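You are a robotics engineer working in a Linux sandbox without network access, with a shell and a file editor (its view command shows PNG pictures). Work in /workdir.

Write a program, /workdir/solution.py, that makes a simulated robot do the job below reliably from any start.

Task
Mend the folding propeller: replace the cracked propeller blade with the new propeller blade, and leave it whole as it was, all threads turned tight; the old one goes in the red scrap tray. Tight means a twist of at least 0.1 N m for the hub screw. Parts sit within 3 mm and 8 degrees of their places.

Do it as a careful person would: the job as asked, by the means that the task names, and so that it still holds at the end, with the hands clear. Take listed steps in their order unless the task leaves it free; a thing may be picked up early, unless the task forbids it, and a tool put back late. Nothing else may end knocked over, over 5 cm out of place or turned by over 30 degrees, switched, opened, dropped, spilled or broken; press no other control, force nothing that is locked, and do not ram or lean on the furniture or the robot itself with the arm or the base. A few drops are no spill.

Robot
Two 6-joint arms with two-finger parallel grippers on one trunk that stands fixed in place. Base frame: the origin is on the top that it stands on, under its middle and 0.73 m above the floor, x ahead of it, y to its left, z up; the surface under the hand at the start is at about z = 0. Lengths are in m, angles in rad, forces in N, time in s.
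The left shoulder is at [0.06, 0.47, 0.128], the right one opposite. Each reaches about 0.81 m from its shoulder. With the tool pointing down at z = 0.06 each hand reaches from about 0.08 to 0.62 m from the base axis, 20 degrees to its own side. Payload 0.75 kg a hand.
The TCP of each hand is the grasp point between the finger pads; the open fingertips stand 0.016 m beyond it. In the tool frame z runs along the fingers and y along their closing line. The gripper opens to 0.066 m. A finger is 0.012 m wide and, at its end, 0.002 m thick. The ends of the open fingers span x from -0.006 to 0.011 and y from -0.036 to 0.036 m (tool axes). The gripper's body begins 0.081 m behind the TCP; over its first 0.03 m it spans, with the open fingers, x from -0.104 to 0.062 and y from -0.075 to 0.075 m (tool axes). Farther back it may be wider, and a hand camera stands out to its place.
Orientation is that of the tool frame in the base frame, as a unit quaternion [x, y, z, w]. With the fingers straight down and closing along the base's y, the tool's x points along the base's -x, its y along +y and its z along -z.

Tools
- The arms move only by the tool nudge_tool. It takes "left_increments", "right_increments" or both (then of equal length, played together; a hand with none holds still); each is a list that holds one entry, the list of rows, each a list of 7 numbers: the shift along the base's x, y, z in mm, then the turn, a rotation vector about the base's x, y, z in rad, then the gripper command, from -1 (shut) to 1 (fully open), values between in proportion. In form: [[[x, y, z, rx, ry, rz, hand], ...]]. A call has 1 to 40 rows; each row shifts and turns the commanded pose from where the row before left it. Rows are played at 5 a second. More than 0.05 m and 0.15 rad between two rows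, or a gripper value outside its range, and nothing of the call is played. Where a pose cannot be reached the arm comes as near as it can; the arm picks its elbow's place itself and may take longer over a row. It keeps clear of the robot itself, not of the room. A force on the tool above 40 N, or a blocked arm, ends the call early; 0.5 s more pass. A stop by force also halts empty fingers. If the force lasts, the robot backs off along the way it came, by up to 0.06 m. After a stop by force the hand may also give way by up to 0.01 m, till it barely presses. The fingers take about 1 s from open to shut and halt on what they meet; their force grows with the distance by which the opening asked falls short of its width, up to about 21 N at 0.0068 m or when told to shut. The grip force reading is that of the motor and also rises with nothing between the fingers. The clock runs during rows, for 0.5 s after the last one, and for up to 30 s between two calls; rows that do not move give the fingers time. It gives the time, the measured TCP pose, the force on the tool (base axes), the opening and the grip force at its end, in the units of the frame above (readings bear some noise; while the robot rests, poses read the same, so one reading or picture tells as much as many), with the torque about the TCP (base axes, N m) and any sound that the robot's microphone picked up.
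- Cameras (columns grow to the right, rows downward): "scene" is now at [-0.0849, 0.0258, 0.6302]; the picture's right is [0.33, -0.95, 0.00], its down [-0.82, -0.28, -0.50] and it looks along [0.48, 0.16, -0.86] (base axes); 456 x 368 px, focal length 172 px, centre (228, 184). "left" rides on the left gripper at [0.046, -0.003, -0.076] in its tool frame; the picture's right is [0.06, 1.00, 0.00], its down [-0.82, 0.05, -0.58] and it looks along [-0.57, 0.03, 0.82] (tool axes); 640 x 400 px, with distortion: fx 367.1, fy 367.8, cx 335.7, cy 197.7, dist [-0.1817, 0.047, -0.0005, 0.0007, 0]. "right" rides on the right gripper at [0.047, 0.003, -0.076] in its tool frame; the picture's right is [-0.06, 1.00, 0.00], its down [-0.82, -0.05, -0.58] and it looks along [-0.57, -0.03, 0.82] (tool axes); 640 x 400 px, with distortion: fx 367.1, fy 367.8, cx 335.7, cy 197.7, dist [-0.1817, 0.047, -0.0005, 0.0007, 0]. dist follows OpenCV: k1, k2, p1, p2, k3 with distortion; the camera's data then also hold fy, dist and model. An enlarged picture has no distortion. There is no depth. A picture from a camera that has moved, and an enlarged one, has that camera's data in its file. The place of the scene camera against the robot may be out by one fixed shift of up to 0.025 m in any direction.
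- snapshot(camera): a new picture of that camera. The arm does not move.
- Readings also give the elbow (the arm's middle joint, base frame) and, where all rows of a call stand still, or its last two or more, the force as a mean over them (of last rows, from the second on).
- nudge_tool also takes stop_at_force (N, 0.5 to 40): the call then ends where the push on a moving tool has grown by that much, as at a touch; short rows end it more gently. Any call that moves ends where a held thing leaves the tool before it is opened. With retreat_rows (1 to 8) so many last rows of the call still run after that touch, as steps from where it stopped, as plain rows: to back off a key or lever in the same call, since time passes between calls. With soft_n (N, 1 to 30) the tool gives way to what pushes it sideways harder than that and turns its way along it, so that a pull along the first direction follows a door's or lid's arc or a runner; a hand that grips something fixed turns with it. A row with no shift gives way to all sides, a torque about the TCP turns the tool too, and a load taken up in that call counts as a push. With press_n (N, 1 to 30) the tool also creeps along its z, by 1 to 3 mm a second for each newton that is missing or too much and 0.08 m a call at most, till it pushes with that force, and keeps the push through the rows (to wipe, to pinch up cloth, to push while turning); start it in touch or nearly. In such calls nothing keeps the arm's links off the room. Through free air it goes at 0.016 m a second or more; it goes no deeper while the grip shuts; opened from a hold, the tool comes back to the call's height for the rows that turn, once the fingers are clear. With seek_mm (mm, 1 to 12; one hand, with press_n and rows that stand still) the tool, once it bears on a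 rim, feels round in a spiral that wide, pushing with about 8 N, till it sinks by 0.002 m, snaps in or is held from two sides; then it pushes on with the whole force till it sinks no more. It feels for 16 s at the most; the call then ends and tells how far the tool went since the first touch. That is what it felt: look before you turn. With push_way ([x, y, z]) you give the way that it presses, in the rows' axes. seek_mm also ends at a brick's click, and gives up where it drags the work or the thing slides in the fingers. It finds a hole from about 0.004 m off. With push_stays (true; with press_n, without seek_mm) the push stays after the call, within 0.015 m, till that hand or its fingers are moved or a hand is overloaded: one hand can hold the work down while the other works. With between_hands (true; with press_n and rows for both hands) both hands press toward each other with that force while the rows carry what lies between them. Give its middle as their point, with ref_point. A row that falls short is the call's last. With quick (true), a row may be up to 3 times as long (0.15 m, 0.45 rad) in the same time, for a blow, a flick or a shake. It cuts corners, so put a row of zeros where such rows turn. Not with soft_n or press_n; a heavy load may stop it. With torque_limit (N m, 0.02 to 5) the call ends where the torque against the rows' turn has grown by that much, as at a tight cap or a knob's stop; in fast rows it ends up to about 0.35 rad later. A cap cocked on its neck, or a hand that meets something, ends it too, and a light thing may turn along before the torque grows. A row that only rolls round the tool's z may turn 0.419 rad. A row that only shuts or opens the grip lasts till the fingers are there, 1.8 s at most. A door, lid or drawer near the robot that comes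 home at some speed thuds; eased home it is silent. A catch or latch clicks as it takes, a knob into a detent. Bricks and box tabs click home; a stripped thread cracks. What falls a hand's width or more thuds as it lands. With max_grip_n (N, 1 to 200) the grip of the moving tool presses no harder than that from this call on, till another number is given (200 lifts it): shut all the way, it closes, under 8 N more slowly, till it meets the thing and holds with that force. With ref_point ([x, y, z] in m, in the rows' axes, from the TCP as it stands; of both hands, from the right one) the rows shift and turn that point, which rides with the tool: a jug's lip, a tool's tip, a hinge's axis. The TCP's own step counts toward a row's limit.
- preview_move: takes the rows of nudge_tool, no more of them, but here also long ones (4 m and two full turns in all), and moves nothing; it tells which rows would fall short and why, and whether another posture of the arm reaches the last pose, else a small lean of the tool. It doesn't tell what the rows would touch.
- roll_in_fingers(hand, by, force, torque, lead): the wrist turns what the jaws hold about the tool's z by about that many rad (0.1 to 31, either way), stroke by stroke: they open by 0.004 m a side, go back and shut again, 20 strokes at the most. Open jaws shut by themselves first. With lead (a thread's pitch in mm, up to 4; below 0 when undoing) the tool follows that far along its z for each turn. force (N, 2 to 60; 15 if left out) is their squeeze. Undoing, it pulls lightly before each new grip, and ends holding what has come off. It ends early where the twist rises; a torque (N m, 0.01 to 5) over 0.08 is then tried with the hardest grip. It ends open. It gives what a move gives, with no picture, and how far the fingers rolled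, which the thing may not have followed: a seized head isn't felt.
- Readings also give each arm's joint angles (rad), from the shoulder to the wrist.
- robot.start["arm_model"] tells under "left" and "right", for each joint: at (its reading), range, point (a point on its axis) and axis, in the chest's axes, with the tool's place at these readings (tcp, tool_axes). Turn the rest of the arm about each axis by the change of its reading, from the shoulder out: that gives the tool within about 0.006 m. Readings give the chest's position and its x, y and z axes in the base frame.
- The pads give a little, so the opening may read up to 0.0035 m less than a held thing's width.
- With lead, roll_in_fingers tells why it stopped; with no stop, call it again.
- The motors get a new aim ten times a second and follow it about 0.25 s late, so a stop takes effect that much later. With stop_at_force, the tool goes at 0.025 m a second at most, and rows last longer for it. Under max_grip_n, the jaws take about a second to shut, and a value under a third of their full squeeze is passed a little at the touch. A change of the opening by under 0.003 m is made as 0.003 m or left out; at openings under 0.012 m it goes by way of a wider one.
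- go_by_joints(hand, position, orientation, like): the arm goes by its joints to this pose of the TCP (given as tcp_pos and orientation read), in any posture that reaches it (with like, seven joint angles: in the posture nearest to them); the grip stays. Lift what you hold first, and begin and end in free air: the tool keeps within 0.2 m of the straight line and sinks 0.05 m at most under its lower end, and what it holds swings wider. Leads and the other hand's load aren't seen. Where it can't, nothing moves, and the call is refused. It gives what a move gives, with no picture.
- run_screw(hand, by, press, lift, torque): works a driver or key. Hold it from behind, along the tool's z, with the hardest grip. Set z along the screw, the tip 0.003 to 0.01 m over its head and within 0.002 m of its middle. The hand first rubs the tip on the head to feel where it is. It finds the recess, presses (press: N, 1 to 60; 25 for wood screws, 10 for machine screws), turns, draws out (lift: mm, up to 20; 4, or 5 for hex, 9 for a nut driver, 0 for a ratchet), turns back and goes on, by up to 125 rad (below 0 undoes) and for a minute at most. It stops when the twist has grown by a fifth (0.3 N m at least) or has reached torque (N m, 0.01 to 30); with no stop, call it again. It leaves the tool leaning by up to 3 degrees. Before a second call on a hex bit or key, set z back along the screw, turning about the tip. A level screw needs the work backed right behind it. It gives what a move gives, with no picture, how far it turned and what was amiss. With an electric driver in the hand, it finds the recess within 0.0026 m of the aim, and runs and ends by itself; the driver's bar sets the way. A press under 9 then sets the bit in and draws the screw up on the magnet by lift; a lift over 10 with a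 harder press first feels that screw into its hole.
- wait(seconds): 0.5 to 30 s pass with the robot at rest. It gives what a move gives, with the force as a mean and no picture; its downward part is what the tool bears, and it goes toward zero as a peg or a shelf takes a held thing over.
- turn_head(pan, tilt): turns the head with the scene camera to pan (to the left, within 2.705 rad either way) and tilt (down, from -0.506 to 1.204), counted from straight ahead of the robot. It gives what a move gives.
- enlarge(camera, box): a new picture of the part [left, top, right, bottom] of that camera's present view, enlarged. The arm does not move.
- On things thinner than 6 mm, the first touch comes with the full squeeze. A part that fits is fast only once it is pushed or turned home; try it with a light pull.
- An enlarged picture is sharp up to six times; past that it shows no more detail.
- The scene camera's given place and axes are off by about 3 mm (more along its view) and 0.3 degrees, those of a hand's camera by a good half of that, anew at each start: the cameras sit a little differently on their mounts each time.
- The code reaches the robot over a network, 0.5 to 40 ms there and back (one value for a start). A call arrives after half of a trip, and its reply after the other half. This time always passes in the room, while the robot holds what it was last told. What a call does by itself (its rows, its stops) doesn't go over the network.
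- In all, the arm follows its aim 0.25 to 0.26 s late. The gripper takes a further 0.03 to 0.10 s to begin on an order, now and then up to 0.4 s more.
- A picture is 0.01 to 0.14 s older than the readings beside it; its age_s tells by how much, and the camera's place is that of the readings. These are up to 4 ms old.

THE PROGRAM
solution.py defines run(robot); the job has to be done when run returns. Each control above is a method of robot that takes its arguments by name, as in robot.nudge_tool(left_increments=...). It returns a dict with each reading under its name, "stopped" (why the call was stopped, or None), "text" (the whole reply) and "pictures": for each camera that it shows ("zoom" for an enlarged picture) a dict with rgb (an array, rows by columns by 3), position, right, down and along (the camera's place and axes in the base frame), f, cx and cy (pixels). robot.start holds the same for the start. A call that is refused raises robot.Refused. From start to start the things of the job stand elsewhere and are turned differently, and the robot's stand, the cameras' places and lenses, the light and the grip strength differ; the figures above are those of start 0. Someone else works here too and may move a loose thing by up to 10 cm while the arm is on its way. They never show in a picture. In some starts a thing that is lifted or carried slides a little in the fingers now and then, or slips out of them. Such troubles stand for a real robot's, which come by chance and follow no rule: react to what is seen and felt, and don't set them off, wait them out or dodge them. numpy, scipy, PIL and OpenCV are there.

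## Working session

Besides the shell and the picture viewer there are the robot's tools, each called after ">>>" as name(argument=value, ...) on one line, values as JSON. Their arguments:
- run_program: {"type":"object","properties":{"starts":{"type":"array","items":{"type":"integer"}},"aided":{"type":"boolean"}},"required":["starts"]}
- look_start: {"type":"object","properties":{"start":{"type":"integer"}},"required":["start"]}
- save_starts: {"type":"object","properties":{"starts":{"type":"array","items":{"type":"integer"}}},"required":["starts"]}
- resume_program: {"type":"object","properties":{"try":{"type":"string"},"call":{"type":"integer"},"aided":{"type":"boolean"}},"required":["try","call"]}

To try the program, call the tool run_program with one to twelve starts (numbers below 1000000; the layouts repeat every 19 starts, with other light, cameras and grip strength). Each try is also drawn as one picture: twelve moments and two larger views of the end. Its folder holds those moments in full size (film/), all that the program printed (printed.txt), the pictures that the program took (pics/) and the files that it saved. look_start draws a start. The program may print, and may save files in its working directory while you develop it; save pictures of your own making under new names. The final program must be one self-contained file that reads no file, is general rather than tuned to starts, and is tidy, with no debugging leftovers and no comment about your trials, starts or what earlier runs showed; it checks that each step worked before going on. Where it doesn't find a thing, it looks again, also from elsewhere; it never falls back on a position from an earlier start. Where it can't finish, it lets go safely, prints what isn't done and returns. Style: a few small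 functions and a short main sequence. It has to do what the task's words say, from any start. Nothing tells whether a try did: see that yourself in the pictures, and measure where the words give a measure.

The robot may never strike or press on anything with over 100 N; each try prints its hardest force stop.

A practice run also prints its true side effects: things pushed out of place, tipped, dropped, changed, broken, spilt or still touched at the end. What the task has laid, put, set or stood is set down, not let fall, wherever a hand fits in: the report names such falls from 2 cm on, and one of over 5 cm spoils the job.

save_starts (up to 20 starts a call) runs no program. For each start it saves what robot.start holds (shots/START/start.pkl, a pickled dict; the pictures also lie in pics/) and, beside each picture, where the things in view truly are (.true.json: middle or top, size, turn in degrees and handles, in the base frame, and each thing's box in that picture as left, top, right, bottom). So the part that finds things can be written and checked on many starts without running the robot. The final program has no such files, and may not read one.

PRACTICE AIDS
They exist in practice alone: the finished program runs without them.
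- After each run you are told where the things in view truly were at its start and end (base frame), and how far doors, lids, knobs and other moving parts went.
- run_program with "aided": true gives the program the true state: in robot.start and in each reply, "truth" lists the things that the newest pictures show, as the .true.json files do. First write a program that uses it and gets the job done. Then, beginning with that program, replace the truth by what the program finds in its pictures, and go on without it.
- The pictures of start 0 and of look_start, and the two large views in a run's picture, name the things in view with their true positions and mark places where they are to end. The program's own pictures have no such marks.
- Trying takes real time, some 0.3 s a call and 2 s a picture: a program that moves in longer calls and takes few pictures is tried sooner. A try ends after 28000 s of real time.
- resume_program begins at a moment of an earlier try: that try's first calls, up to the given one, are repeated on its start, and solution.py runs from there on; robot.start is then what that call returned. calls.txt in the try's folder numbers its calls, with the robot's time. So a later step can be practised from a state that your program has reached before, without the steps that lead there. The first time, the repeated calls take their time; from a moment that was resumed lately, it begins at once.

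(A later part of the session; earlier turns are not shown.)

```bash
cd /workdir && wc -l core.py models.py job.py dev.py e.py && cat core.py
```

```text
  608 core.py
   46 models.py
  677 job.py
   98 dev.py
   23 e.py
 1452 total
"""Mend the folding propeller.  Lengths are in mm, angles in rad, poses are 4 x 4 matrices."""
from copy import copy
from functools import cached_property
from itertools import product

import cv2
import numpy as np
from numpy.linalg import inv, norm, solve
from scipy.linalg import block_diag
from scipy.ndimage import map_coordinates, maximum_filter1d
from scipy.spatial.transform import Rotation


class Failure(Exception):
    """A step did not work and cannot be retried."""


class Mishap(Failure):
    """A step did not work, but may when tried again."""


# ---------------------------------------------------------------- geometry

def pose(place=(0, 0, 0), turn=(0, 0, 0)):
    T = np.eye(4)
    T[:3, :3] = Rotation.from_rotvec(turn).as_matrix()
    T[:3, 3] = place
    return T


def frame(place, axes):
    return pose(place, Rotation.from_matrix(np.transpose(axes)).as_rotvec())


def flat(x, y, z=0, yaw=0):
    return pose((x, y, z), (0, 0, yaw))


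def down(x, y, z, yaw=0, pitch=0):
    """A tool pose with the fingers down; the camera looks along the yaw."""
    return flat(x, y, z, yaw) @ pose(turn=(0, np.pi + pitch, 0))


def above(T, height):
    return flat(0, 0, height) @ T


def apply(T, points):
    return np.asarray(points, float) @ T[:3, :3].T + T[:3, 3]


def minus(A, B):
    """The shift and the turn, in base axes, that take B to A."""
    return np.r_[A[:3, 3] - B[:3, 3], Rotation.from_matrix(A[:3, :3] @ B[:3, :3].T).as_rotvec()]


def plus(T, step):
    moved = pose(turn=step[3:]) @ T
    moved[:3, 3] = T[:3, 3] + step[:3]
    return moved


def yaw_of(T):
    return np.arctan2(T[1, 0], T[0, 0])


def wrap(angle):
    return (angle + np.pi) % (2 * np.pi) - np.pi


def adjoint(T):
    """Turns small motions in T's own axes into twists about the base origin."""
    R = T[:3, :3]
    return np.block([[R, np.cross(T[:3, 3], R.T).T], [np.zeros((3, 3)), R]])


def lathe(profile, x=0, y=0, n=48):
    angle = np.arange(n) * 2 * np.pi / n
    return np.vstack([np.c_[x + r * np.cos(angle), y + r * np.sin(angle), np.full(n, z)] for r, z in profile])


def grid(xs, ys, zs):
    return np.array([(x, y, z) for x in xs for y in ys for z in zs], float)


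# ---------------------------------------------------------------- what is known of poses

class Belief:
    """One Kalman filter over the errors of the arms, the cameras and the things."""

    def __init__(self):
        self.cov = np.zeros((0, 0))
        self.members = []

    def enrol(self, member, sigma):
        member.slot = np.arange(len(sigma)) + len(self.cov)
        self.cov = block_diag(self.cov, np.diag(np.square(sigma)))
        self.members.append(member)

    def fade(self, slot, keep, sigma):
        self.cov[slot] *= keep
        self.cov[:, slot] *= keep
        self.cov[slot, slot] += np.square(sigma)

    def correct(self, step):
        for member in self.members:
            member.correct(step[member.slot])


class Body:
    """A rigid thing whose uncertain pose rides on a parent: the table, an arm or another body."""

    def __init__(self, belief, name='', outlines=(), marks=(), seat=None, grip=None):
        self.belief, self.name, self.outlines, self.marks = belief, name, outlines, marks
        self.seat, self.grip, self.parent, self.local = seat, grip, None, pose()
        belief.enrol(self, np.zeros(6))

    def put(self, local, sigma, parent=None):
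        self.parent, self.local = parent, local
        self.belief.fade(self.slot, 0, sigma)

    def correct(self, step):
        self.local = self.local @ pose(step[:3], step[3:])

    @property
    def pose(self):
        return self.parent.pose @ self.local if self.parent else self.local

    def twists(self):
        G = self.parent.twists() if self.parent else np.zeros((6, len(self.belief.cov)))
        G[:, self.slot] = adjoint(self.pose)
        return G


def lying(shift, turn):
    """The uncertainty of a thing that rests on a level surface."""
    return shift, shift, .3, .002, .002, turn


# ---------------------------------------------------------------- pictures

MAT_COLOUR = np.array([.285, .385, .33])
EDGE_CHANNELS = dict(light=(1, 1, 1), dark=(-1, -1, -1), any=(1, 1, 1), orange=(.7, 0, -4),
                     red=(2, -2, 0), blue=(0, -4, 4), solid=(5, -6, 1))


def white_balance(rgb):
    """Channel gains that give the green mat its usual colour."""
    pixels = rgb.reshape(-1, 3) + 1.
    mat = np.median(pixels[(pixels[:, 1] > 1.12 * pixels[:, 0]) & (pixels[:, 1] > pixels[:, 2])], axis=0)
    return MAT_COLOUR * mat.sum() / mat


class View:
    """A picture and the camera body that took it."""

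    def __init__(self, picture, eye, gains):
        self.eye, self.dist = eye, picture.get('dist')
        self.focal = np.array([picture['f'], picture.get('fy', picture['f'])])
        self.centre = np.array([picture['cx'], picture['cy']]) - .5
        self.image = cv2.GaussianBlur((picture['rgb'] * gains).astype(np.float32), (0, 0), .7)
        self.size = np.array(self.image.shape[1::-1])
        self.clear = np.zeros(self.image.shape[:2], np.uint8)
        self.clear[2:-2, 2:-2] = 1

    def without(self, hulls):
        """The same view with the parts behind these hulls left out."""
        view = copy(self)
        view.clear = self.clear.copy()
        for hull in hulls:
            cv2.fillPoly(view.clear, [self.pixels(self.rim(hull)[0], 1.3).astype(np.int32)], 0)
        return view

    def pixels(self, P, limit=2.):
        """Pixels of points that are given in the camera's axes."""
        x = P[..., :2] / np.maximum(P[..., 2:], 1)
        if self.dist is not None:
            k1, k2, p1, p2, _ = self.dist
            a, b = x[..., :1], x[..., 1:]
            r2 = np.minimum(a * a + b * b, limit ** 2)
            skew = np.concatenate([2 * p1 * a * b + p2 * (r2 + 2 * a * a), p1 * (r2 + 2 * b * b) + 2 * p2 * a * b], -1)
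            x = x * (1 + k1 * r2 + k2 * r2 * r2) + skew
        return x * self.focal + self.centre

    def project(self, points):
        return self.pixels(apply(inv(self.eye.pose), points))

    def shows(self, u):
        return map_coordinates(self.clear, [u[..., 1], u[..., 0]], order=0) > 0

    def rim(self, hull, step=5):
        """Points along the silhouette of a convex hull, and its tangents, in the camera's axes."""
        P = apply(inv(self.eye.pose), hull)
        P[:, 2] = np.maximum(P[:, 2], 5)
        u = (P[:, :2] / P[:, 2:] * self.focal).astype(np.float32)
        ring = cv2.convexHull(u, returnPoints=False).ravel()
        length = norm(u[np.roll(ring, -1)] - u[ring], axis=1) + 1e-6
        ends = np.cumsum(length)
        count = int(np.clip(ends[-1] / step, 12, 400))
        along = (np.arange(count) + .5) * ends[-1] / count
        i = np.searchsorted(ends, along)
        A, B, w = P[ring[i]], P[np.roll(ring, -1)[i]], ((ends[i] - along) / length[i])[:, None]
        w = w / A[:, 2:] / (w / A[:, 2:] + (1 - w) / B[:, 2:])
        return A * w + B * (1 - w), B - A

    def outline(self, hull):
        """The visible silhouette: its points in space, their pixels and their outward normals."""
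        P, tangent = self.rim(hull)
        u = self.pixels(P)
        t = self.pixels(P + 1e-4 * tangent) - u
        t /= norm(t, axis=1, keepdims=True) + 1e-12
        seen = self.shows(u)
        return apply(self.eye.pose, P[seen]), u[seen], np.c_[t[:, 1], -t[:, 0]][seen]

    @cached_property
    def channels(self):
        level = cv2.blur(self.image.sum(2), (41, 41)) + 60
        return {name: self.image @ np.float32(mix) / level for name, mix in EDGE_CHANNELS.items()}

    @cached_property
    def colours(self):
        """How much each pixel looks like each colour, from 0 to 1."""
        r, g, b = np.moveaxis(self.image / (self.image.sum(2, keepdims=True) + 15), 2, 0)
        mat = np.minimum((g - r - .03) / .04, (g - b) / .025)
        raw = dict(mat=mat, solid=1 - mat, blue=(b - g - .02) / .04, grey=(.07 - np.abs(r - g)) / .03,
                   orange=np.minimum((r - g - .06) / .08, (g - b - .04) / .05),
                   red=np.minimum((r - g - .12) / .1, (.13 - g + b) / .05),
                   pale=np.minimum(1 - mat, (.12 - r + g) / .04))
        return {name: np.clip(value, 0, 1) for name, value in raw.items()}

    def chart(self, colour, xs, ys, z):
        """A map of one colour on a level plane; what is hidden counts as half."""
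        u = self.project(np.dstack([*np.meshgrid(xs, ys, indexing='ij'), np.full((len(xs), len(ys)), z)]))
        value = map_coordinates(self.colours[colour], [u[..., 1], u[..., 0]], order=1)
        return np.where(self.shows(u), value, .5).astype(np.float32)

    def circles(self, centres, radii, n):
        """The log of the brightness at n points of level circles round each centre."""
        u = self.project(np.reshape(centres, (-1, 1, 3)) + lathe([(r, 0) for r in radii], n=n))
        level = map_coordinates(self.image.sum(2), [u[..., 1], u[..., 0]], order=1, mode='nearest')
        return np.log(level + 30).reshape(-1, len(radii), n)

    def edges(self, channel, u, normal, reach):
        """The strongest fitting edge along each normal, and whether there is one."""
        s = np.arange(-reach - 1, reach + 1.01, .5)
        line = u[:, None] + s[:, None] * normal[:, None]
        profile = map_coordinates(self.channels[channel], [line[..., 1], line[..., 0]], order=1, mode='nearest')
        drop, s = (profile[:, :-4] - profile[:, 4:]) * self.shows(line[:, 2:-2]), s[2:-2]
        if channel == 'any':
            drop = np.abs(drop)
        k = np.clip((drop * (1 - .4 * (s / reach) ** 2)).argmax(1), 1, len(s) - 2)
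        a, b, c = (drop[np.arange(len(u)), k + i] for i in (-1, 0, 1))
        offset = s[k] + .5 * np.clip(.5 * (a - c) / np.minimum(a - 2 * b + c, -1e-9), -1, 1)
        return offset, (b > .04) & (np.abs(s[k]) < reach - .6)

    def best_shift(self, outlines, radius):
        """The shift in pixels at which the outlines lie best on the picture's edges."""
        step = max(1, radius // 30)
        shifts = np.arange(-radius, radius + 1, step)
        score = np.zeros((len(shifts), len(shifts)))
        for channel in {channel for _, channel in outlines}:
            slope = np.array(np.gradient(cv2.GaussianBlur(self.channels[channel], (0, 0), .7 * step + .3)))
            slope *= self.clear / (norm(slope, axis=0) + .02 / step)
            gy, gx = np.pad(slope, ((0, 0), (radius, radius), (radius, radius)))
            for hull in (hull for hull, name in outlines if name == channel):
                _, u, normal = self.outline(hull)
                for (x, y), (nx, ny) in zip(np.round(u).astype(int), normal):
                    window = np.s_[y:y + 2 * radius + 1:step, x:x + 2 * radius + 1:step]
                    drop = -gx[window] * nx - gy[window] * ny
                    score += (drop if channel == 'any' else np.maximum(drop, 0)) ** 4
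        row, column = np.unravel_index(score.argmax(), score.shape)
        return np.array([shifts[column], shifts[row]])


def placed(body, outlines):
    return [(apply(body.pose, hull), channel) for hull, channel in outlines]


def pixel_slopes(view, points):
    """How the pixels of points move with a twist about the base origin: n x 2 x 6."""
    u = view.project(points)
    slope = np.stack([(view.project(points + 1e-3 * axis) - u) / 1e-3 for axis in np.eye(3)], -1)
    return np.concatenate([slope, np.cross(points[:, None], slope)], -1)


def fit(view, body, outlines=None, least=.4):
    """Corrects the belief so that the body's outlines match the picture; tells whether they do."""
    belief, outlines = body.belief, outlines or body.outlines
    total, share = np.zeros(len(belief.cov)), 0
    middle = apply(body.pose, [np.vstack([hull for hull, _ in outlines]).mean(0)])
    slope = pixel_slopes(view, middle)[0] @ (body.twists() - view.eye.twists())
    radius = int(min(3 * np.sqrt(np.diag(slope @ belief.cov @ slope.T).max()) + 4, 110))
    shift = view.best_shift(placed(body, outlines), radius)
    pixel = max(.6, .25 * view.focal[0] / norm(middle - view.eye.pose[:3, 3]))
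    for reach in [r for r in (20, 14, 9) if r < radius / 3] + [max(r, 2 + pixel) for r in (6, 4, 3, 2.5)]:
        found, count = [], 0
        for hull, channel in placed(body, outlines):
            points, u, normal = view.outline(hull)
            offset, good = view.edges(channel, u + shift, normal, reach)
            found.append(np.c_[points, normal, offset + normal @ shift][good])
            count += len(u)
        found = np.vstack(found)
        if len(found) < 8:
            share = 0
            break
        A = np.einsum('ni,nij->nj', found[:, 3:5], pixel_slopes(view, found[:, :3]))
        G = body.twists() - view.eye.twists()
        spread, wanted = G @ belief.cov @ G.T, found[:, 5] + A @ G @ total
        miss, shift = found[:, 5] - found[:, 3:5] @ shift, np.zeros(2)
        for scale in np.geomspace(reach, max(reach / 6, .6, pixel / 2), 8):
            weight = (1 + (miss / scale) ** 2) ** -2 / pixel ** 2 * min(.5, 30 / len(found))
            info = A.T @ (A * weight[:, None])
            gain = belief.cov @ G.T @ inv(np.eye(6) + info @ spread)
            step = gain @ A.T @ (weight * wanted)
            miss = wanted - A @ G @ step
        belief.correct(step - total)
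        total, share = step, np.sum(np.abs(miss) < .4 + pixel) / count
    if share >= least:
        belief.cov -= gain @ info @ G @ belief.cov
        belief.cov = (belief.cov + belief.cov.T) / 2
    else:
        belief.correct(-total)
    return share >= least


def find(view, marks, centre, radius, yaws=np.arange(-np.pi, np.pi, .035), cell=2):
    """Searches a square of the table for a thing's colour marks; gives the best pose and its score."""
    margin = int(max(norm(points[:, :2], axis=1).max() for points, _ in marks) / cell) + 1
    side = 2 * int(radius / cell) + 1
    offsets = (np.arange(side + 2 * margin) - margin - side // 2) * cell
    xs, ys = centre[0] + offsets, centre[1] + offsets
    charts = [view.chart(colour, xs, ys, points[0, 2]) for points, colour in marks]
    best = (0, 0, 0, 0)
    for yaw in yaws:
        score = 1
        for chart, (points, _) in zip(charts, marks):
            cells = np.round(apply(flat(0, 0, 0, yaw), points)[:, :2] / cell).astype(int) + margin
            score = score * sum(chart[i:i + side, j:j + side] for i, j in cells) / len(cells)
        i, j = np.unravel_index(score.argmax(), score.shape)
        best = max(best, (score[i, j], xs[i + margin], ys[j + margin], yaw))
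    return flat(best[1], best[2], 0, best[3]), best[0] ** (1 / len(charts))


def camera_pose(picture):
    return frame(1000 * np.array(picture['position']), [picture[k] for k in ('right', 'down', 'along')])


def zoom_box(view, point, width):
    """The part of a full view that spans so many mm around a point."""
    half = width / 2 * view.focal[0] / norm(point - view.eye.pose[:3, 3]) * view.size / view.size[0]
    half = half * np.clip(half[0], view.size[0] / 12, view.size[0] / 2) / half[0]
    middle = np.clip(view.project(point), half, view.size - half)
    return [int(a) for a in np.r_[middle - half, middle + half]]


class Head:
    """The scene camera."""

    def __init__(self, robot, belief):
        self.robot, self.eye = robot, Body(belief)
        robot.turn_head(pan=0, tilt=.95)
        picture = self.robot.snapshot(camera='scene')['pictures']['scene']
        self.eye.put(camera_pose(picture), (14, 14, 14, .006, .006, .006))
        self.gains = white_balance(picture['rgb'])
        self.wide = View(picture, self.eye, self.gains)

    def look(self, point, width):
        picture = self.robot.enlarge(camera='scene', box=zoom_box(self.wide, point, width))['pictures']['zoom']
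        return View(picture, self.eye, self.gains)


# ---------------------------------------------------------------- arms

JOINTS = [0, 1, 3, 4, 5, 6]
SAG, FRICTION_BAND = np.array([[0, -10, -8, 0, 2, 0], [1.8, 12, 9, 2.6, 3, 2]]) / 1000
JITTER = np.array([.7, 1.5, 1.5, 1, 1, 1]) / 1000
OFFSET_SIGMA = np.array([.035, .025, .025, .04, .05, .04])
FLEX_SIGMA = np.array([2, 3, 3, 4, 5, 4]) / 1000
FULL_OPEN = 66
JOINT_MARGIN = np.array([.02, .1, .2, .1, .08, .05])
STRAIGHT_ELBOW, WRIST = .45, np.array([0, 0, -200, 1])


def finger(gap, side, length, margin=0):
    """The hull of one finger, in the tool's axes, from its tip back by so many mm."""
    return np.vstack([grid((-1.3 - .3 * back - margin, 9 + .185 * back + margin),
                           side * (gap / 2 + np.array([.07 * back - margin, 1.6 + .4 * back + margin])),
                           [16 - back]) for back in (0, length)])


class Arm:
    """One arm.  q is what the motors read and offset what lies between q and the links.

    A joint rests where its aim is q + sag, and moves once the aim is a friction band beyond that.
    """

    def __init__(self, robot, belief, side):
        self.robot, self.belief, self.side = robot, belief, side
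        model, chest = robot.start['arm_model'][side], np.array(robot.start['chest position'])
        self.zero, self.limits = np.array(model['at'])[JOINTS], np.array(model['range'])[JOINTS]
        self.pivots = 1000 * (np.array(model['point'])[JOINTS] + chest)
        self.axes = np.array([axis / norm(axis) for axis in np.array(model['axis'])[JOINTS]])
        self.tool = frame(1000 * (model['tcp'] + chest), model['tool_axes'])
        self.error, self.sag, self.band, self.opening, self.heard = np.zeros(12), SAG, FRICTION_BAND, FULL_OPEN, ''
        belief.enrol(self, np.r_[OFFSET_SIGMA, FLEX_SIGMA])
        self.take(robot.start)
        self.aim, self.q_seen, self.lost = self.q + self.sag, self.q, True
        picture = robot.start['pictures'][side]
        self.eye, self.gains = Body(belief), white_balance(picture['rgb'])
        self.eye.put(inv(self.pose) @ camera_pose(picture), (2, 2, 2, .003, .003, .003), self)
        self.wide = View(picture, self.eye, self.gains)
        self.limits[2, 0] = STRAIGHT_ELBOW
        self.limit_swing()

    def limit_swing(self):
        """Finds how far the shoulder may swing toward the trunk."""
        free, blocked = self.q[0], 2.
        for _ in range(8):
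            swing = (free + blocked) / 2
            rows = self.rows([np.r_[angle, self.q[1:]] for angle in np.linspace(self.q[0], swing, 6)], [FULL_OPEN] * 6)
            if 'every row is in reach' in self.robot.preview_move(**{self.side + '_increments': [rows]}):
                free = swing
            else:
                blocked = swing
        self.limits[0, 1] = free

    def forward(self, q):
        """The tool pose at these joint angles, and each joint's twist."""
        T, twists = np.eye(4), []
        for pivot, axis, angle in zip(self.pivots, self.axes, q - self.zero):
            way = T[:3, :3] @ axis
            twists.append(np.r_[np.cross(apply(T, pivot), way), way])
            T = T @ pose(pivot, axis * angle) @ pose(-pivot)
        return T @ self.tool, np.transpose(twists)

    def jacobian(self, q, point=(0, 0, 0)):
        T, J = self.forward(q)
        T = T @ pose(point)
        return T, np.vstack([J[:3] + np.cross(J[3:].T, T[:3, 3]).T, J[3:]])

    def inverse(self, T, q):
        scale = np.repeat([.001, 1], 3)
        for _ in range(40):
            now, J = self.jacobian(q)
            miss, J = minus(T, now) * scale, J * scale[:, None]
            if norm(miss) < 1e-6:
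                break
            step = solve(J.T @ J + 1e-5 * np.eye(6), J.T @ miss)
            q = q + step / max(1, np.abs(step).max() / .3)
        return q

    def correct(self, step):
        self.error = self.error + step

    @property
    def offset(self):
        return self.error[:6] + self.error[6:]

    @property
    def pose(self):
        return self.forward(self.q + self.offset)[0]

    def twists(self):
        G = np.zeros((6, len(self.belief.cov)))
        G[:, self.slot] = np.tile(self.forward(self.q + self.offset)[1], 2)
        return G

    def take(self, reply):
        self.reply, self.q = reply, np.array(reply[self.side + '_joint angles'])[JOINTS]
        self.gap, self.heard = 1000 * reply[self.side + '_finger_gap'], self.heard + str(reply.get('heard') or '')
        return reply

    def look(self, point=None, width=None, past_fingers=True):
        """A picture of the hand's camera, enlarged round a point if one is given."""
        self.take(self.robot.wait(seconds=.5))
        if point is None:
            picture = self.robot.snapshot(camera=self.side)['pictures'][self.side]
        else:
            picture = self.robot.enlarge(camera=self.side, box=zoom_box(self.wide, point, width))['pictures']['zoom']
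        keep = np.exp(-norm((self.q - self.q_seen) * [1, 1, 1, 1, 1, .3]) / .5 - .02)
        self.belief.fade(self.slot[6:], keep, FLEX_SIGMA * np.sqrt(1 - keep ** 2))
        self.error[6:] *= keep
        self.q_seen = self.q
        fingers = [apply(self.pose, finger(self.gap, side, 72, .7)) for side in (-1, 1) if past_fingers]
        return View(picture, self.eye, self.gains).without(fingers)

    def rows(self, aims, openings):
        poses = [self.forward(aim)[0] for aim in [self.aim, *aims]]
        return [[*map(float, minus(B, A)), float(np.clip(2 * opening / FULL_OPEN - 1, -1, 1))]
                for A, B, opening in zip(poses, poses[1:], openings)]

    def send(self, aims, openings=None, **options):
        """Plays a list of joint aims; gives the reason of an early stop, if any."""
        openings = openings or [self.opening] * len(aims)
        for i in range(0, len(aims), 40):
            rows = self.rows(aims[i:i + 40], openings[i:i + 40])
            stop = self.take(self.robot.nudge_tool(**{self.side + '_increments': [rows]}, **options))['stopped']
            self.aim, self.opening = aims[i:i + 40][-1], openings[i:i + 40][-1]
            if stop:
                self.aim, self.lost = self.q + self.sag, True
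                return stop
        return None

    def sync(self):
        """Sets the aim by the joints, in free air, after which it is known exactly."""
        self.aim, self.lost = self.q + self.sag, False
        T = self.forward(self.aim)[0]
        self.take(self.robot.go_by_joints(hand=self.side, position=list(T[:3, 3] / 1000),
                                          orientation=list(Rotation.from_matrix(T[:3, :3]).as_quat()),
                                          like=list(np.insert(self.aim, 2, 0))))

    def solve(self, T, q):
        return self.inverse(T, q + self.offset) - self.offset

    def plan(self, T, margin=1.):
        """The joint angles for a pose, or None where it is not in easy reach."""
        q = self.solve(T, np.array([.9, .2, 1.4, 0, 1.4, 0]))
        q[5] = wrap(q[5])
        room = margin * JOINT_MARGIN
        within = np.all((q > self.limits[:, 0] + room) & (q < self.limits[:, 1] - room))
        return q if within and norm(minus(T, self.forward(q + self.offset)[0])) < .01 else None

    def may_reach(self, poses):
        """A quick first check of many poses, by the place of the wrist."""
        x, y, z = ((poses @ WRIST)[:, :3] - self.pivots[1]).T
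        swing = np.arctan2(y, x) * self.axes[0, 2] - self.offset[0]
        return (swing < self.limits[0, 1] - JOINT_MARGIN[0]) & (norm([x, y, z], axis=0) < 580)

    def play(self, qs, free=True):
        """Runs through joint angles and rests at the last; moves in free air teach the sag and the friction."""
        start, way, aims = self.q, np.zeros(6), []
        for before, q in zip([start, *qs], qs):
            way = np.clip(way + (q - before) / .0006, -1, 1)
            aims.append(q + self.sag + way * self.band)
        stop = self.send(aims + aims[-1:] + [qs[-1] + self.sag])
        if free and not self.lost:
            miss = np.clip(qs[-1] - self.q, -.015, .015) * (np.abs(way) == 1) * [.4, .8, .8, .4, .4, .4]
            local = np.exp(-norm((self.q - start)[:3]) / .2) / 2
            self.sag = self.sag + miss * (1 - local)
            self.band = np.clip(self.band + miss * way * local, .3 * FRICTION_BAND, 2 * FRICTION_BAND)
        return stop

    def line(self, T, step):
        A, qs = self.pose, [self.q]
        way = minus(T, A)
        count = int(np.ceil(max(norm(way[:3]) / step, norm(way[3:]) / .1, 1)))
        for share in np.arange(1, count + 1) / count:
            qs.append(self.solve(plus(A, way * share), qs[-1]))
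        return qs[1:]

    def go(self, T, step=25):
        return self.play(self.line(T, step))

    def press(self, T, step=2):
        """Goes toward a pose that may lie beyond what the hand touches: each mm beyond makes about 0.75 N."""
        return self.play(self.line(T, step), free=False)

    def wiggle(self, size=3):
        """Circles the aim, which frees the joints from their friction and lets a part slide off a chamfer."""
        T = self.pose
        steps = [self.solve(flat(size * np.cos(a), size * np.sin(a)) @ T, self.q) - self.q for a in np.arange(8) * np.pi / 2]
        self.send([self.aim + step + np.sign(step) * self.band * .7 for step in steps] + [self.aim])

    def swing(self, T, step=30):
        """Goes to a pose in free air, at an even height and within the joints' limits."""
        q, height = self.plan(T, .3), self.pose[2, 3]
        if q is None:
            raise Failure(f'the {self.side} arm cannot reach {T[:3, 3].round()}')
        poses = [self.forward(between)[0] for between in np.linspace(self.q, q, 9)]
        ways = np.array([minus(B, A) for A, B in zip(poses, poses[1:])])
        count = int(8 * max(norm(ways[:, :3], axis=1).max() / step, norm(ways[:, 3:], axis=1).max() / .11)) + 1
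        qs = []
        for between, z in zip(np.linspace(self.q, q, count + 1), np.linspace(height, T[2, 3], count + 1)):
            there = self.forward(between + self.offset)[0]
            qs.append(self.solve(above(there, max(z - there[2, 3], 0)), between))
        stop = self.play(qs[1:])
        if stop or np.abs(self.q - q).max() > .06:
            raise Mishap(f'the {self.side} arm was held up on its way: {stop}')

    def trim(self, T, slack=1., point=(0, 0, 0), tries=3):
        """Closes in on a pose, each time with the few joints that do so best; tells whether it got there."""
        weight = 1 / (slack * np.array([.4, .4, 1.3, .015, .015, .007]))
        subsets = [[j for j in range(6) if bits >> j & 1] for bits in range(1, 64)]
        for attempt in range(tries + 1):
            now, J = self.jacobian(self.q + self.offset, point)
            miss, J = minus(T @ pose(point), now) * weight, J * weight[:, None]
            if norm(miss) < 1.3 or attempt == tries or norm(miss[:3] / weight[:3]) > 15:
                return norm(miss) < 3
            options = []
            for use in subsets:
                step = np.zeros(6)
                step[use] = solve(J[:, use].T @ J[:, use] + np.eye(len(use)) / .03 ** 2, J[:, use].T @ miss)
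                cost = norm(miss - J @ step) ** 2 + norm(step / .03) ** 2 + norm((J * JITTER)[:, use]) ** 2
                options.append((cost, tuple(step)))
            self.play([self.q + min(options)[1]])

    def roll(self, *moves, rate=.14, **options):
        """Turns the last joint alone through pairs of angle and opening."""
        aims, openings = [self.aim], []
        for angle, opening in moves:
            count = max(1, int(np.ceil(abs(angle) / rate)))
            aims += [aims[-1] + np.eye(6)[5] * angle * i / count for i in range(1, count + 1)]
            openings += [opening] * count
        return self.send(aims[1:], openings, **options)

    def jaws(self, opening, **options):
        self.send([self.aim], [opening], **options)
        return self.gap
```

```bash
cd /workdir && cat models.py && sed -n 1,340p job.py
```

```text
# ---------------------------------------------------------------- the things: convex hulls, each with its kind of edge

def aerofoil(profile):
    return np.vstack([grid([x], (-half, half), [z]) for x, half, z in profile])


def moved(T, outlines):
    return [(apply(T, hull), channel) for hull, channel in outlines]


def toned(outlines, channel):
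    return [(hull, channel) for hull, _ in outlines]


BASE = [(grid((-30, 30), (-180, 180), (0, 6)), 'blue')] + [
    (lathe([(4.3, 8.4)], x, y), 'light') for x in (-19.5, 19.5) for y in (-110, 110)]
MOTOR = [(lathe([(32.5, 52), (32.5, 60.5), (31, 62)]), 'solid')]
RING = lathe([(11.4, 0), (12, .6), (12, 9.4), (11.4, 10)])
BARE_HUB = MOTOR + [(lathe([(3, 62), (3, 97), (1.9, 99)]), 'dark'), (RING + (0, 18, 62), 'dark')]
FORK = [(grid((13 * side, 17.5 * side), (-164, -152), (62, 70.5)), 'any') for side in (-1, 1)]
CAP = [(lathe([(26.7, 0), (26.7, 7.3), (14, 25), (11.4, 31.2), (6.5, 34.3), (2, 36)]), 'orange')]
PLATE = [(lathe([(27, 0), (27, 3.3), (26.3, 4)]), 'any'), (lathe([(7.5, 4), (7.5, 15.5)]), 'any')]
SCREW = [(lathe([(5.25, 0), (5.25, 2.7), (4.4, 4)]), 'any')]
TRAY = [(grid((-115, 115), (-37.5, 37.5), (0, 22)), 'red')]
BLADE = [(RING, 'any'), (lathe([(5.2, 10)]), 'any'),
         (aerofoil([(33, 12.2, 3.5), (43, 15.2, 3.5), (58, 16.5, 3), (76, 16.3, 3), (104, 14.2, 2.5), (125, 12.2, 2),
                    (150, 8.6, 2), (162, 5.9, 1.5), (168, 1.5, 1.5)]), 'any')]
LOOSE_BLADE = toned(BLADE[::2], 'solid') + BLADE[1:2]

CAP_SEAT, PLATE_SEAT, BLADE_SEAT = flat(0, 0, 75), flat(0, 0, 72, np.pi / 2), flat(0, -18, 62, -np.pi / 2)
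JIG_TOP = np.vstack([lathe([(32.5, 62), (3, 99)], n=12), grid((-17, 17), np.r_[-180:181:20], [72])])

# Points of a thing and round it, with the colour that each group shows.
JIG_MARKS = [(grid((-24, -18), np.r_[-150:-59:15, 60:151:15], [6]), 'blue'), (lathe([(10, 88), (20, 88)], n=8), 'orange'),
             (grid([-42], np.r_[-170:171:20], [0]), 'mat')]
TRAY_MARKS = [(grid(np.r_[-108:109:18], (-28, 0, 28), [15]), 'red'), (grid((-130, 130), (-20, 0, 20), [15]), 'mat')]
CAP_MARKS = [(lathe([(10, 10), (20, 10)], n=12), 'orange'), (lathe([(42, 0)], n=16), 'mat')]
PLATE_MARKS = [(lathe([(10, 4), (22, 4)], n=12), 'grey'), (lathe([(34, 2)], n=16), 'mat')]
BLADE_MARKS = [(lathe([(8.5, 10)], n=10), 'solid'),
               (np.vstack([grid(np.r_[18:140:12], [0], [4]), grid((60, 80, 100), (-10, 10), [4])]), 'solid'),
               (np.vstack([grid(np.r_[0:161:20], (-24, 24), [4]), grid((-22, 178), (-8, 0, 8), [4]),
                           grid([20], (-15, 15), [4])]), 'mat')]
SCRAP_MARKS = [(BLADE_MARKS[1][0] + (0, 0, 4), 'grey'), (grid(np.r_[0:161:20], (-26, 26), [8]), 'red')]
TIP = grid((146, 152, 158), (-3, 3), [3])


# ---------------------------------------------------------------- the bench

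SAFE_Z = 155
PARKED = dict(left=down(300, 330, 220, -.5), right=down(300, -330, 220, .5))
TABLE_MIDDLE = np.array([250, -30, 0])


class Grip:
    """The tool's pose on a thing, and the thing's width there."""

    def __init__(self, place, width):
        self.pose, self.width = place, width


class Screw:
    """A hub screw: its x on the plate, the turns that it is out from its seat and the angle of its cross."""

    def __init__(self, x):
        self.x, self.out, self.angle = x, 0., None


def blade_grip(x, width, yaw=0, pitch=0):
    height = 3 if x == 0 else -.5
    return Grip(down(x, 0, height + 6 * abs(np.sin(pitch)), yaw, pitch) @ pose((0, 0, -16)), width)


BLADE_GRIPS = [blade_grip(x, width, flip + skew, pitch)
               for x, width, skews in ((0, 24, (0, .35, -.35)), (23, 21, [0]), (135, 22, [0]))
               for pitch in (0, .25, -.25, .45, -.45) for skew in skews for flip in (0, np.pi)]
CAP_GRIP, PLATE_GRIP, RING_GRIP = Grip(down(0, 0, 33), 28), Grip(down(1.5, 0, 22), 15), BLADE_GRIPS[0]


class Bench:
    """The robot's parts and the things of the job."""

    def __init__(self, robot):
        self.robot, self.belief = robot, Belief()
        self.arms = self.left, self.right = [Arm(robot, self.belief, side) for side in ('left', 'right')]
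        self.head = Head(robot, self.belief)
        self.jig = Body(self.belief, 'propeller jig', BASE + moved(CAP_SEAT, CAP), JIG_MARKS)
        self.tray = Body(self.belief, 'scrap tray', TRAY, TRAY_MARKS)
        self.cap = Body(self.belief, 'spinner cap', CAP, CAP_MARKS, CAP_SEAT, CAP_GRIP)
        self.plate = Body(self.belief, 'hub plate', PLATE, PLATE_MARKS, PLATE_SEAT, PLATE_GRIP)
        self.new = Body(self.belief, 'new blade', BLADE, BLADE_MARKS + [(TIP, 'orange')], BLADE_SEAT)
        self.old = Body(self.belief, 'cracked blade', BLADE, BLADE_MARKS + [(TIP, 'pale')], BLADE_SEAT)
        self.screws = [Screw(-18), Screw(18)]

    def holder(self, thing):
        return thing.parent if thing.parent in self.arms and thing.parent.gap > 4 else None


def overhead(T):
    return above(T, max(SAFE_Z - T[2, 3], 0))


def rise(arm):
    if arm.pose[2, 3] < SAFE_Z - 15:
        arm.go(overhead(arm.pose))
    if arm.lost:
        arm.sync()


def travel(arm, T):
    """Takes the hand over everything on the bench to above a pose."""
    rise(arm)
    arm.swing(overhead(T))


def park(*arms):
    for arm in arms:
        if norm(minus(arm.pose, PARKED[arm.side])[:3]) > 40:
            travel(arm, PARKED[arm.side])


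# ---------------------------------------------------------------- finding things

def calibrate_fingers(arm):
    """Finds where the camera sits relative to the fingertips."""
    fingers = Body(arm.belief, 'fingers', [(finger(arm.gap, side, 50), 'dark') for side in (-1, 1)])
    fingers.put(pose(), np.zeros(6), arm)
    return fit(arm.look(apply(arm.pose, (2, 0, 14)), 105, past_fingers=False), fingers)


def outlines_of(bench, thing):
    """The edges by which a thing is known where it is now."""
    if thing is bench.plate:
        lift = lambda screw: np.clip(screw.out, 0, 7) if thing.parent is bench.jig else 0 if thing.parent else 7
        return PLATE + [moved(pose((screw.x, 0, 4 + lift(screw))), SCREW)[0] for screw in bench.screws]
    return LOOSE_BLADE if thing.outlines is BLADE and not thing.parent else thing.outlines


def agreement(view, thing):
    """How well the worst group of a thing's colour marks matches a picture, as far as they show."""
    shares = [1]
    for points, colour in thing.marks:
        u = view.project(apply(thing.pose, points))
        u = u[view.shows(u)]
        if len(u) > 2:
            shares.append(map_coordinates(view.colours[colour], [u[:, 1], u[:, 0]], order=1).mean())
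    print('  agree', thing.name, np.round(shares[1:], 2))  #D
    return min(shares)


def sight(bench, arm, thing, point=None, width=None, least=.25):
    view = arm.look(point, width)
    return fit(view, thing, outlines_of(bench, thing), least) and (bool(thing.parent) or agreement(view, thing) > .5)


def table_view(bench):
    """The table as the head sees it, without the jig once that has been found."""
    jig = [apply(bench.jig.pose, JIG_TOP)] if bench.jig.local[:3, 3].any() else []
    return bench.head.look(TABLE_MIDDLE, 900).without(jig)


def overview(bench):
    park(*bench.arms)
    return table_view(bench)


def views_round(bench, point):
    """Pictures of the table near a point: by the head, then by each hand from several sides."""
    yield overview(bench)
    for arm in bench.arms[::-1]:
        for yaw in (0, .9, -.9):
            T = flat(*point[:2], 0, yaw) @ down(-110, 0, 200)
            if arm.plan(T) is not None:
                travel(arm, T)
                yield arm.look()
        park(arm)
    yield overview(bench)


def locate(bench, thing, view, centre, radius):
    """Searches a picture for a thing that lies on the table; tells whether it is there."""
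    round_part = dict(yaws=[yaw_of(thing.pose)]) if thing in (bench.cap, bench.plate) else {}
    place, score = find(view, thing.marks, centre, radius, **round_part)
    print('locate', thing.name, '%.2f' % score, pr(minus(place, np.eye(4)))); save(view, name='locate', pts=apply(place, np.vstack([p for p, _ in thing.marks])))  #D
    if score > .85:
        thing.put(place, lying(10, .06))
        fit(bench.head.look(place[:3, 3], 400), thing, PLATE if thing is bench.plate else outlines_of(bench, thing), .25)
    return score > .85


def on_seat(bench, part):
    """Whether a part that was last over its seat sits on it."""
    seat = bench.jig.pose @ part.seat
    if norm((part.pose - seat)[:2, 3]) > 20:
        return False
    part.put(part.seat, (1.5, 1.5, 4, .08, .08, .1), bench.jig)
    travel(bench.right, seat @ (part.grip or RING_GRIP).pose)
    return fit(bench.right.look(*(() if part.outlines is BLADE else (seat[:3, 3], 110))), part, least=.4)


def search(bench, thing, centre=None, radius=170):
    """Finds a thing on its seat or on the table, by default near where it last was."""
    centre = thing.pose[:3, 3] if centre is None else centre
    if thing.parent and on_seat(bench, thing):
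        return
    if not any(locate(bench, thing, view, centre, radius) for view in views_round(bench, centre)):
        raise Failure(f'the {thing.name} was not found')


def head_likeness(view, centres):
    """How much each point is like the middle of a screw's top, whose face ends in two circular edges."""
    level = view.circles(centres, (2.7, 4.1, 3, 4.4), 64)
    across, middle = level[:, 2:] - level[:, :2], level[:, 2:] + level[:, :2]
    along = .45 * (np.roll(middle, 1, 2) - np.roll(middle, -1, 2))
    return (across ** 2 / (across ** 2 + along ** 2 + .04 ** 2)).mean((1, 2))


def orient_plate(bench):
    """Finds by its screws how the plate is turned."""
    plate, arm = bench.plate, bench.right
    travel(arm, down(*plate.pose[:2, 3], SAFE_Z, yaw_of(plate.pose)) @ pose((30, 0, 0)))
    view = arm.look(apply(plate.pose, (0, 0, 8)), 80)
    fit(view, plate, least=.2)
    likeness = head_likeness(view, apply(plate.pose, lathe([(r, 14.5) for r in np.arange(16.5, 19.6, .3)], n=360)))
    likeness = maximum_filter1d(likeness.reshape(-1, 360).max(0), 7, mode='wrap').reshape(2, 180).min(0)
    turn = wrap(2 * np.radians(likeness.argmax())) / 2
    print('orient %.0f %.2f' % (np.degrees(turn), likeness.max()))  #D
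    if likeness.max() < .35:
        raise Failure('the screws are no longer in the hub plate')
    if not can_take(bench, arm, (plate.pose @ flat(0, 0, 0, turn))[None], PLATE_GRIP):
        turn += np.pi
    plate.put(plate.local @ flat(0, 0, 0, turn), (1, 1, .5, .003, .003, .05), plate.parent)


def crack_contrast(bench, blade):
    """How much thin bright lines stand out on a blade."""
    view = bench.head.look(apply(blade, (90, 0, 0)), 200)
    ridges = cv2.morphologyEx(view.channels['light'], cv2.MORPH_TOPHAT, np.ones((9, 9)))
    u = view.project(apply(blade, grid(np.r_[60:125], np.r_[-8:9], [4])))
    return np.percentile(map_coordinates(ridges, [u[:, 1], u[:, 0]], order=1), 96)


def survey(bench, jig):
    """Finds the jig, with the cracked blade on its -y side, and the loose things; measures the arms against the jig."""
    for arm in bench.arms:
        calibrate_fingers(arm)
    for thing in (jig, bench.tray, bench.new):
        search(bench, thing, TABLE_MIDDLE, 370)
    cracks = [crack_contrast(bench, jig.pose @ flat(0, 0, 0, turn) @ BLADE_SEAT) for turn in (0, np.pi)]
    print('cracks', np.round(cracks, 2))  #D
    if cracks[1] > cracks[0]:
        jig.put(jig.pose @ flat(0, 0, 0, np.pi), lying(15, .02))
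    hub = jig.pose[:2, 3]
    for arm, places in ((bench.left, [(230, 130), (300, 170)]), (bench.right, hub - [(90, 110), (45, 0), (30, 60)])):
        for place in places:
            travel(arm, down(*place, 165, np.arctan2(*(hub - place)[::-1])))
            fit(arm.look(), jig, least=.25)
        park(arm)
    bench.cap.put(CAP_SEAT, np.zeros(6), jig)
    bench.plate.put(PLATE_SEAT, (.1, .1, .1, 0, 0, .01), jig)
    bench.old.put(BLADE_SEAT, (.4, .4, .2, .003, .003, .015), jig)


# ---------------------------------------------------------------- choosing places and grips

def clearance(bench, cell=4):
    """A function that tells how far points of the table now are from anything that is not bare mat."""
    xs, ys = np.arange(-100, 600, cell), np.arange(-520, 520, cell)
    bare = cv2.medianBlur((overview(bench).chart('mat', xs, ys, 0) > .55).astype(np.uint8), 3)
    room = cv2.distanceTransform(np.pad(bare, 1), cv2.DIST_L2, 5)[1:-1, 1:-1] * cell
    return lambda p: map_coordinates(room, [(p[..., 0] - xs[0]) / cell, (p[..., 1] - ys[0]) / cell], order=1)


def hand_hits(T, points):
    x, y, z = apply(inv(T), points).T
    body = (z < -75) & (x > -110) & (x < 70) & (np.abs(y) < 82)
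    camera = (z < -55) & (x > 15) & (x < 75) & (np.abs(y) < 30)
    fingers = (z < 16) & (np.abs(x - 3) < 17 - .3 * z) & (np.abs(y) < 32 - .4 * z)
    return np.any(body | camera | fingers)


def workable(bench, arm, places, grip, margin=1.):
    """Those places of a thing at which the arm can come down with this grip."""
    jig_top = apply(bench.jig.pose, JIG_TOP)
    for place in places[arm.may_reach(places @ grip.pose)]:
        T = place @ grip.pose
        clear = place[2, 3] > 50 or not hand_hits(T, jig_top)
        if clear and arm.plan(T, margin) is not None and arm.plan(overhead(T), .5) is not None:
            yield place


def can_take(bench, arm, places, grip, margin=1.):
    return next(workable(bench, arm, places, grip, margin), None) is not None


def parking_spots(bench, part):
    """Bare places for a round part, the best first: in easy reach of the right arm, out of the way of the blades."""
    room, spots = clearance(bench), grid(np.arange(100, 560, 10), np.arange(-480, -130, 10), [0])
    reach = norm(spots[:, :2] - bench.right.pivots[0, :2], axis=1)
    merit = (np.minimum(room(spots), 60) - .04 * np.abs(reach - 380)) * (reach > 280)
    for other, distance in ((bench.jig, 150), (bench.cap, 100)):
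        merit[norm(spots - other.pose[:3, 3] * [1, 1, 0], axis=1) < distance] = 0
    yaw = yaw_of(bench.jig.pose @ part.seat)
    return np.reshape([flat(*spots[i], yaw) for i in np.argsort(-merit) if merit[i] > 30], (-1, 4, 4))


def relay_spots(bench):
    """Bare places for a blade, the best first."""
    room, turns = clearance(bench), np.array([flat(0, 0, 0, yaw) for yaw in np.radians(np.arange(-180, 180, 15))])
    spots = np.concatenate([pose(place) @ turns for place in grid(np.r_[140:420:8], np.r_[-240:140:16], [0])])
    axis = np.stack([spots[:, :3, 3] + x * spots[:, :3, 0] for x in range(0, 169, 21)])
    margin = (room(axis) - np.c_[[22, 14, 16, 16, 16, 16, 14, 10, 4]]).min(0)
    merit = np.minimum(margin, 25) - .15 * norm(axis[0] - (235, 0, 0), axis=1)
    return spots[[i for i in np.argsort(-merit) if margin[i] > 8]]


def tray_spots(bench):
    return np.array([bench.tray.pose @ flat(0, 0, 4, turn) @ pose((-78, 0, 0)) for turn in (0, np.pi)])


def ways_to_take(bench, thing, margin):
    """The arms and grips by which a thing can be had."""
    if bench.holder(thing):
        return [(thing.parent, thing.grip)]
    grips = [thing.grip] if thing.outlines is not BLADE else [RING_GRIP] if thing.parent else BLADE_GRIPS
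    return ((arm, grip) for grip in grips for arm in bench.arms if can_take(bench, arm, thing.pose[None], grip, margin))


# ---------------------------------------------------------------- taking, putting down, fitting

def check_hold(bench, thing):
    if not bench.holder(thing):
        raise Mishap(f'the {thing.name} has left the fingers')


def take(bench, arm, thing, grip, lift=25):
    """Goes down to a thing while watching it, grips it and lifts it."""
    if bench.holder(thing):
        return
    hand = lambda height=0: above(thing.pose @ grip.pose, height)
    park(*(other for other in bench.arms if other is not arm))
    arm.opening = FULL_OPEN
    travel(arm, hand())
    for height, width in ((None, None), (55, None), (22, 95)):
        if height:
            arm.opening = grip.width + (12 if width else 30)
            arm.go(hand(height))
        if not thing.parent:
            bench.belief.fade(thing.slot, 1, np.multiply(lying(3, .03), [1, 1, 0, 0, 0, 1]))
        if not sight(bench, arm, thing, apply(hand(), (0, 0, 12)) if width else None, width):
            raise Mishap(f'the {thing.name} is not where it was')
    arm.go(hand(6), 8)
    arm.trim(hand(5), 1.5, tries=2)
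    arm.press(hand())
    if abs(arm.pose[2, 3] - hand()[2, 3]) > 1.2:
        arm.trim(hand(), 1, tries=1)
    show(arm, 'at', hand())  #D
    if not -4 < arm.jaws(0) - grip.width < 2:
        show(arm, 'missed', hand())  #D
        arm.jaws(grip.width + 12)
        raise Mishap(f'the fingers missed the {thing.name}')
    show(arm, 'shut', hand())  #D
    home, local = (thing.local, lying(1, .02), thing.parent), inv(arm.pose) @ thing.pose
    local[1, 3] -= apply(local @ grip.pose, (0, 0, 0))[1]
    thing.put(local, (1, .4, 1, .01, .02, .03), arm)
    thing.grip, top = grip, above(arm.pose, lift)
    arm.go(top, 4)
    show(arm, 'up', top)  #D
    check_hold(bench, thing)
    if arm.pose[2, 3] < top[2, 3] - lift / 2:
        arm.press(arm.pose)
        arm.jaws(grip.width + 12)
        thing.put(*home)
        raise Mishap(f'the {thing.name} does not come free')


def examine(bench, thing):
    """Measures how a thing sits in the fingers; it may have slid."""
    check_hold(bench, thing)
    arm = thing.parent
    thing.put(thing.local, (2, .4, 2, .008, .04, .04), arm)
    views = [(None, None)] * (thing.outlines is BLADE) + [(apply(arm.pose, (0, 0, 12)), 95)]
    for point, width in views:
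        sight(bench, arm, thing, point, width)
    print('in hand', thing.name, pr(minus(inv(thing.local), thing.grip.pose)), 'gap %.1f' % arm.gap, st(thing.name[-5:]))  #D
```

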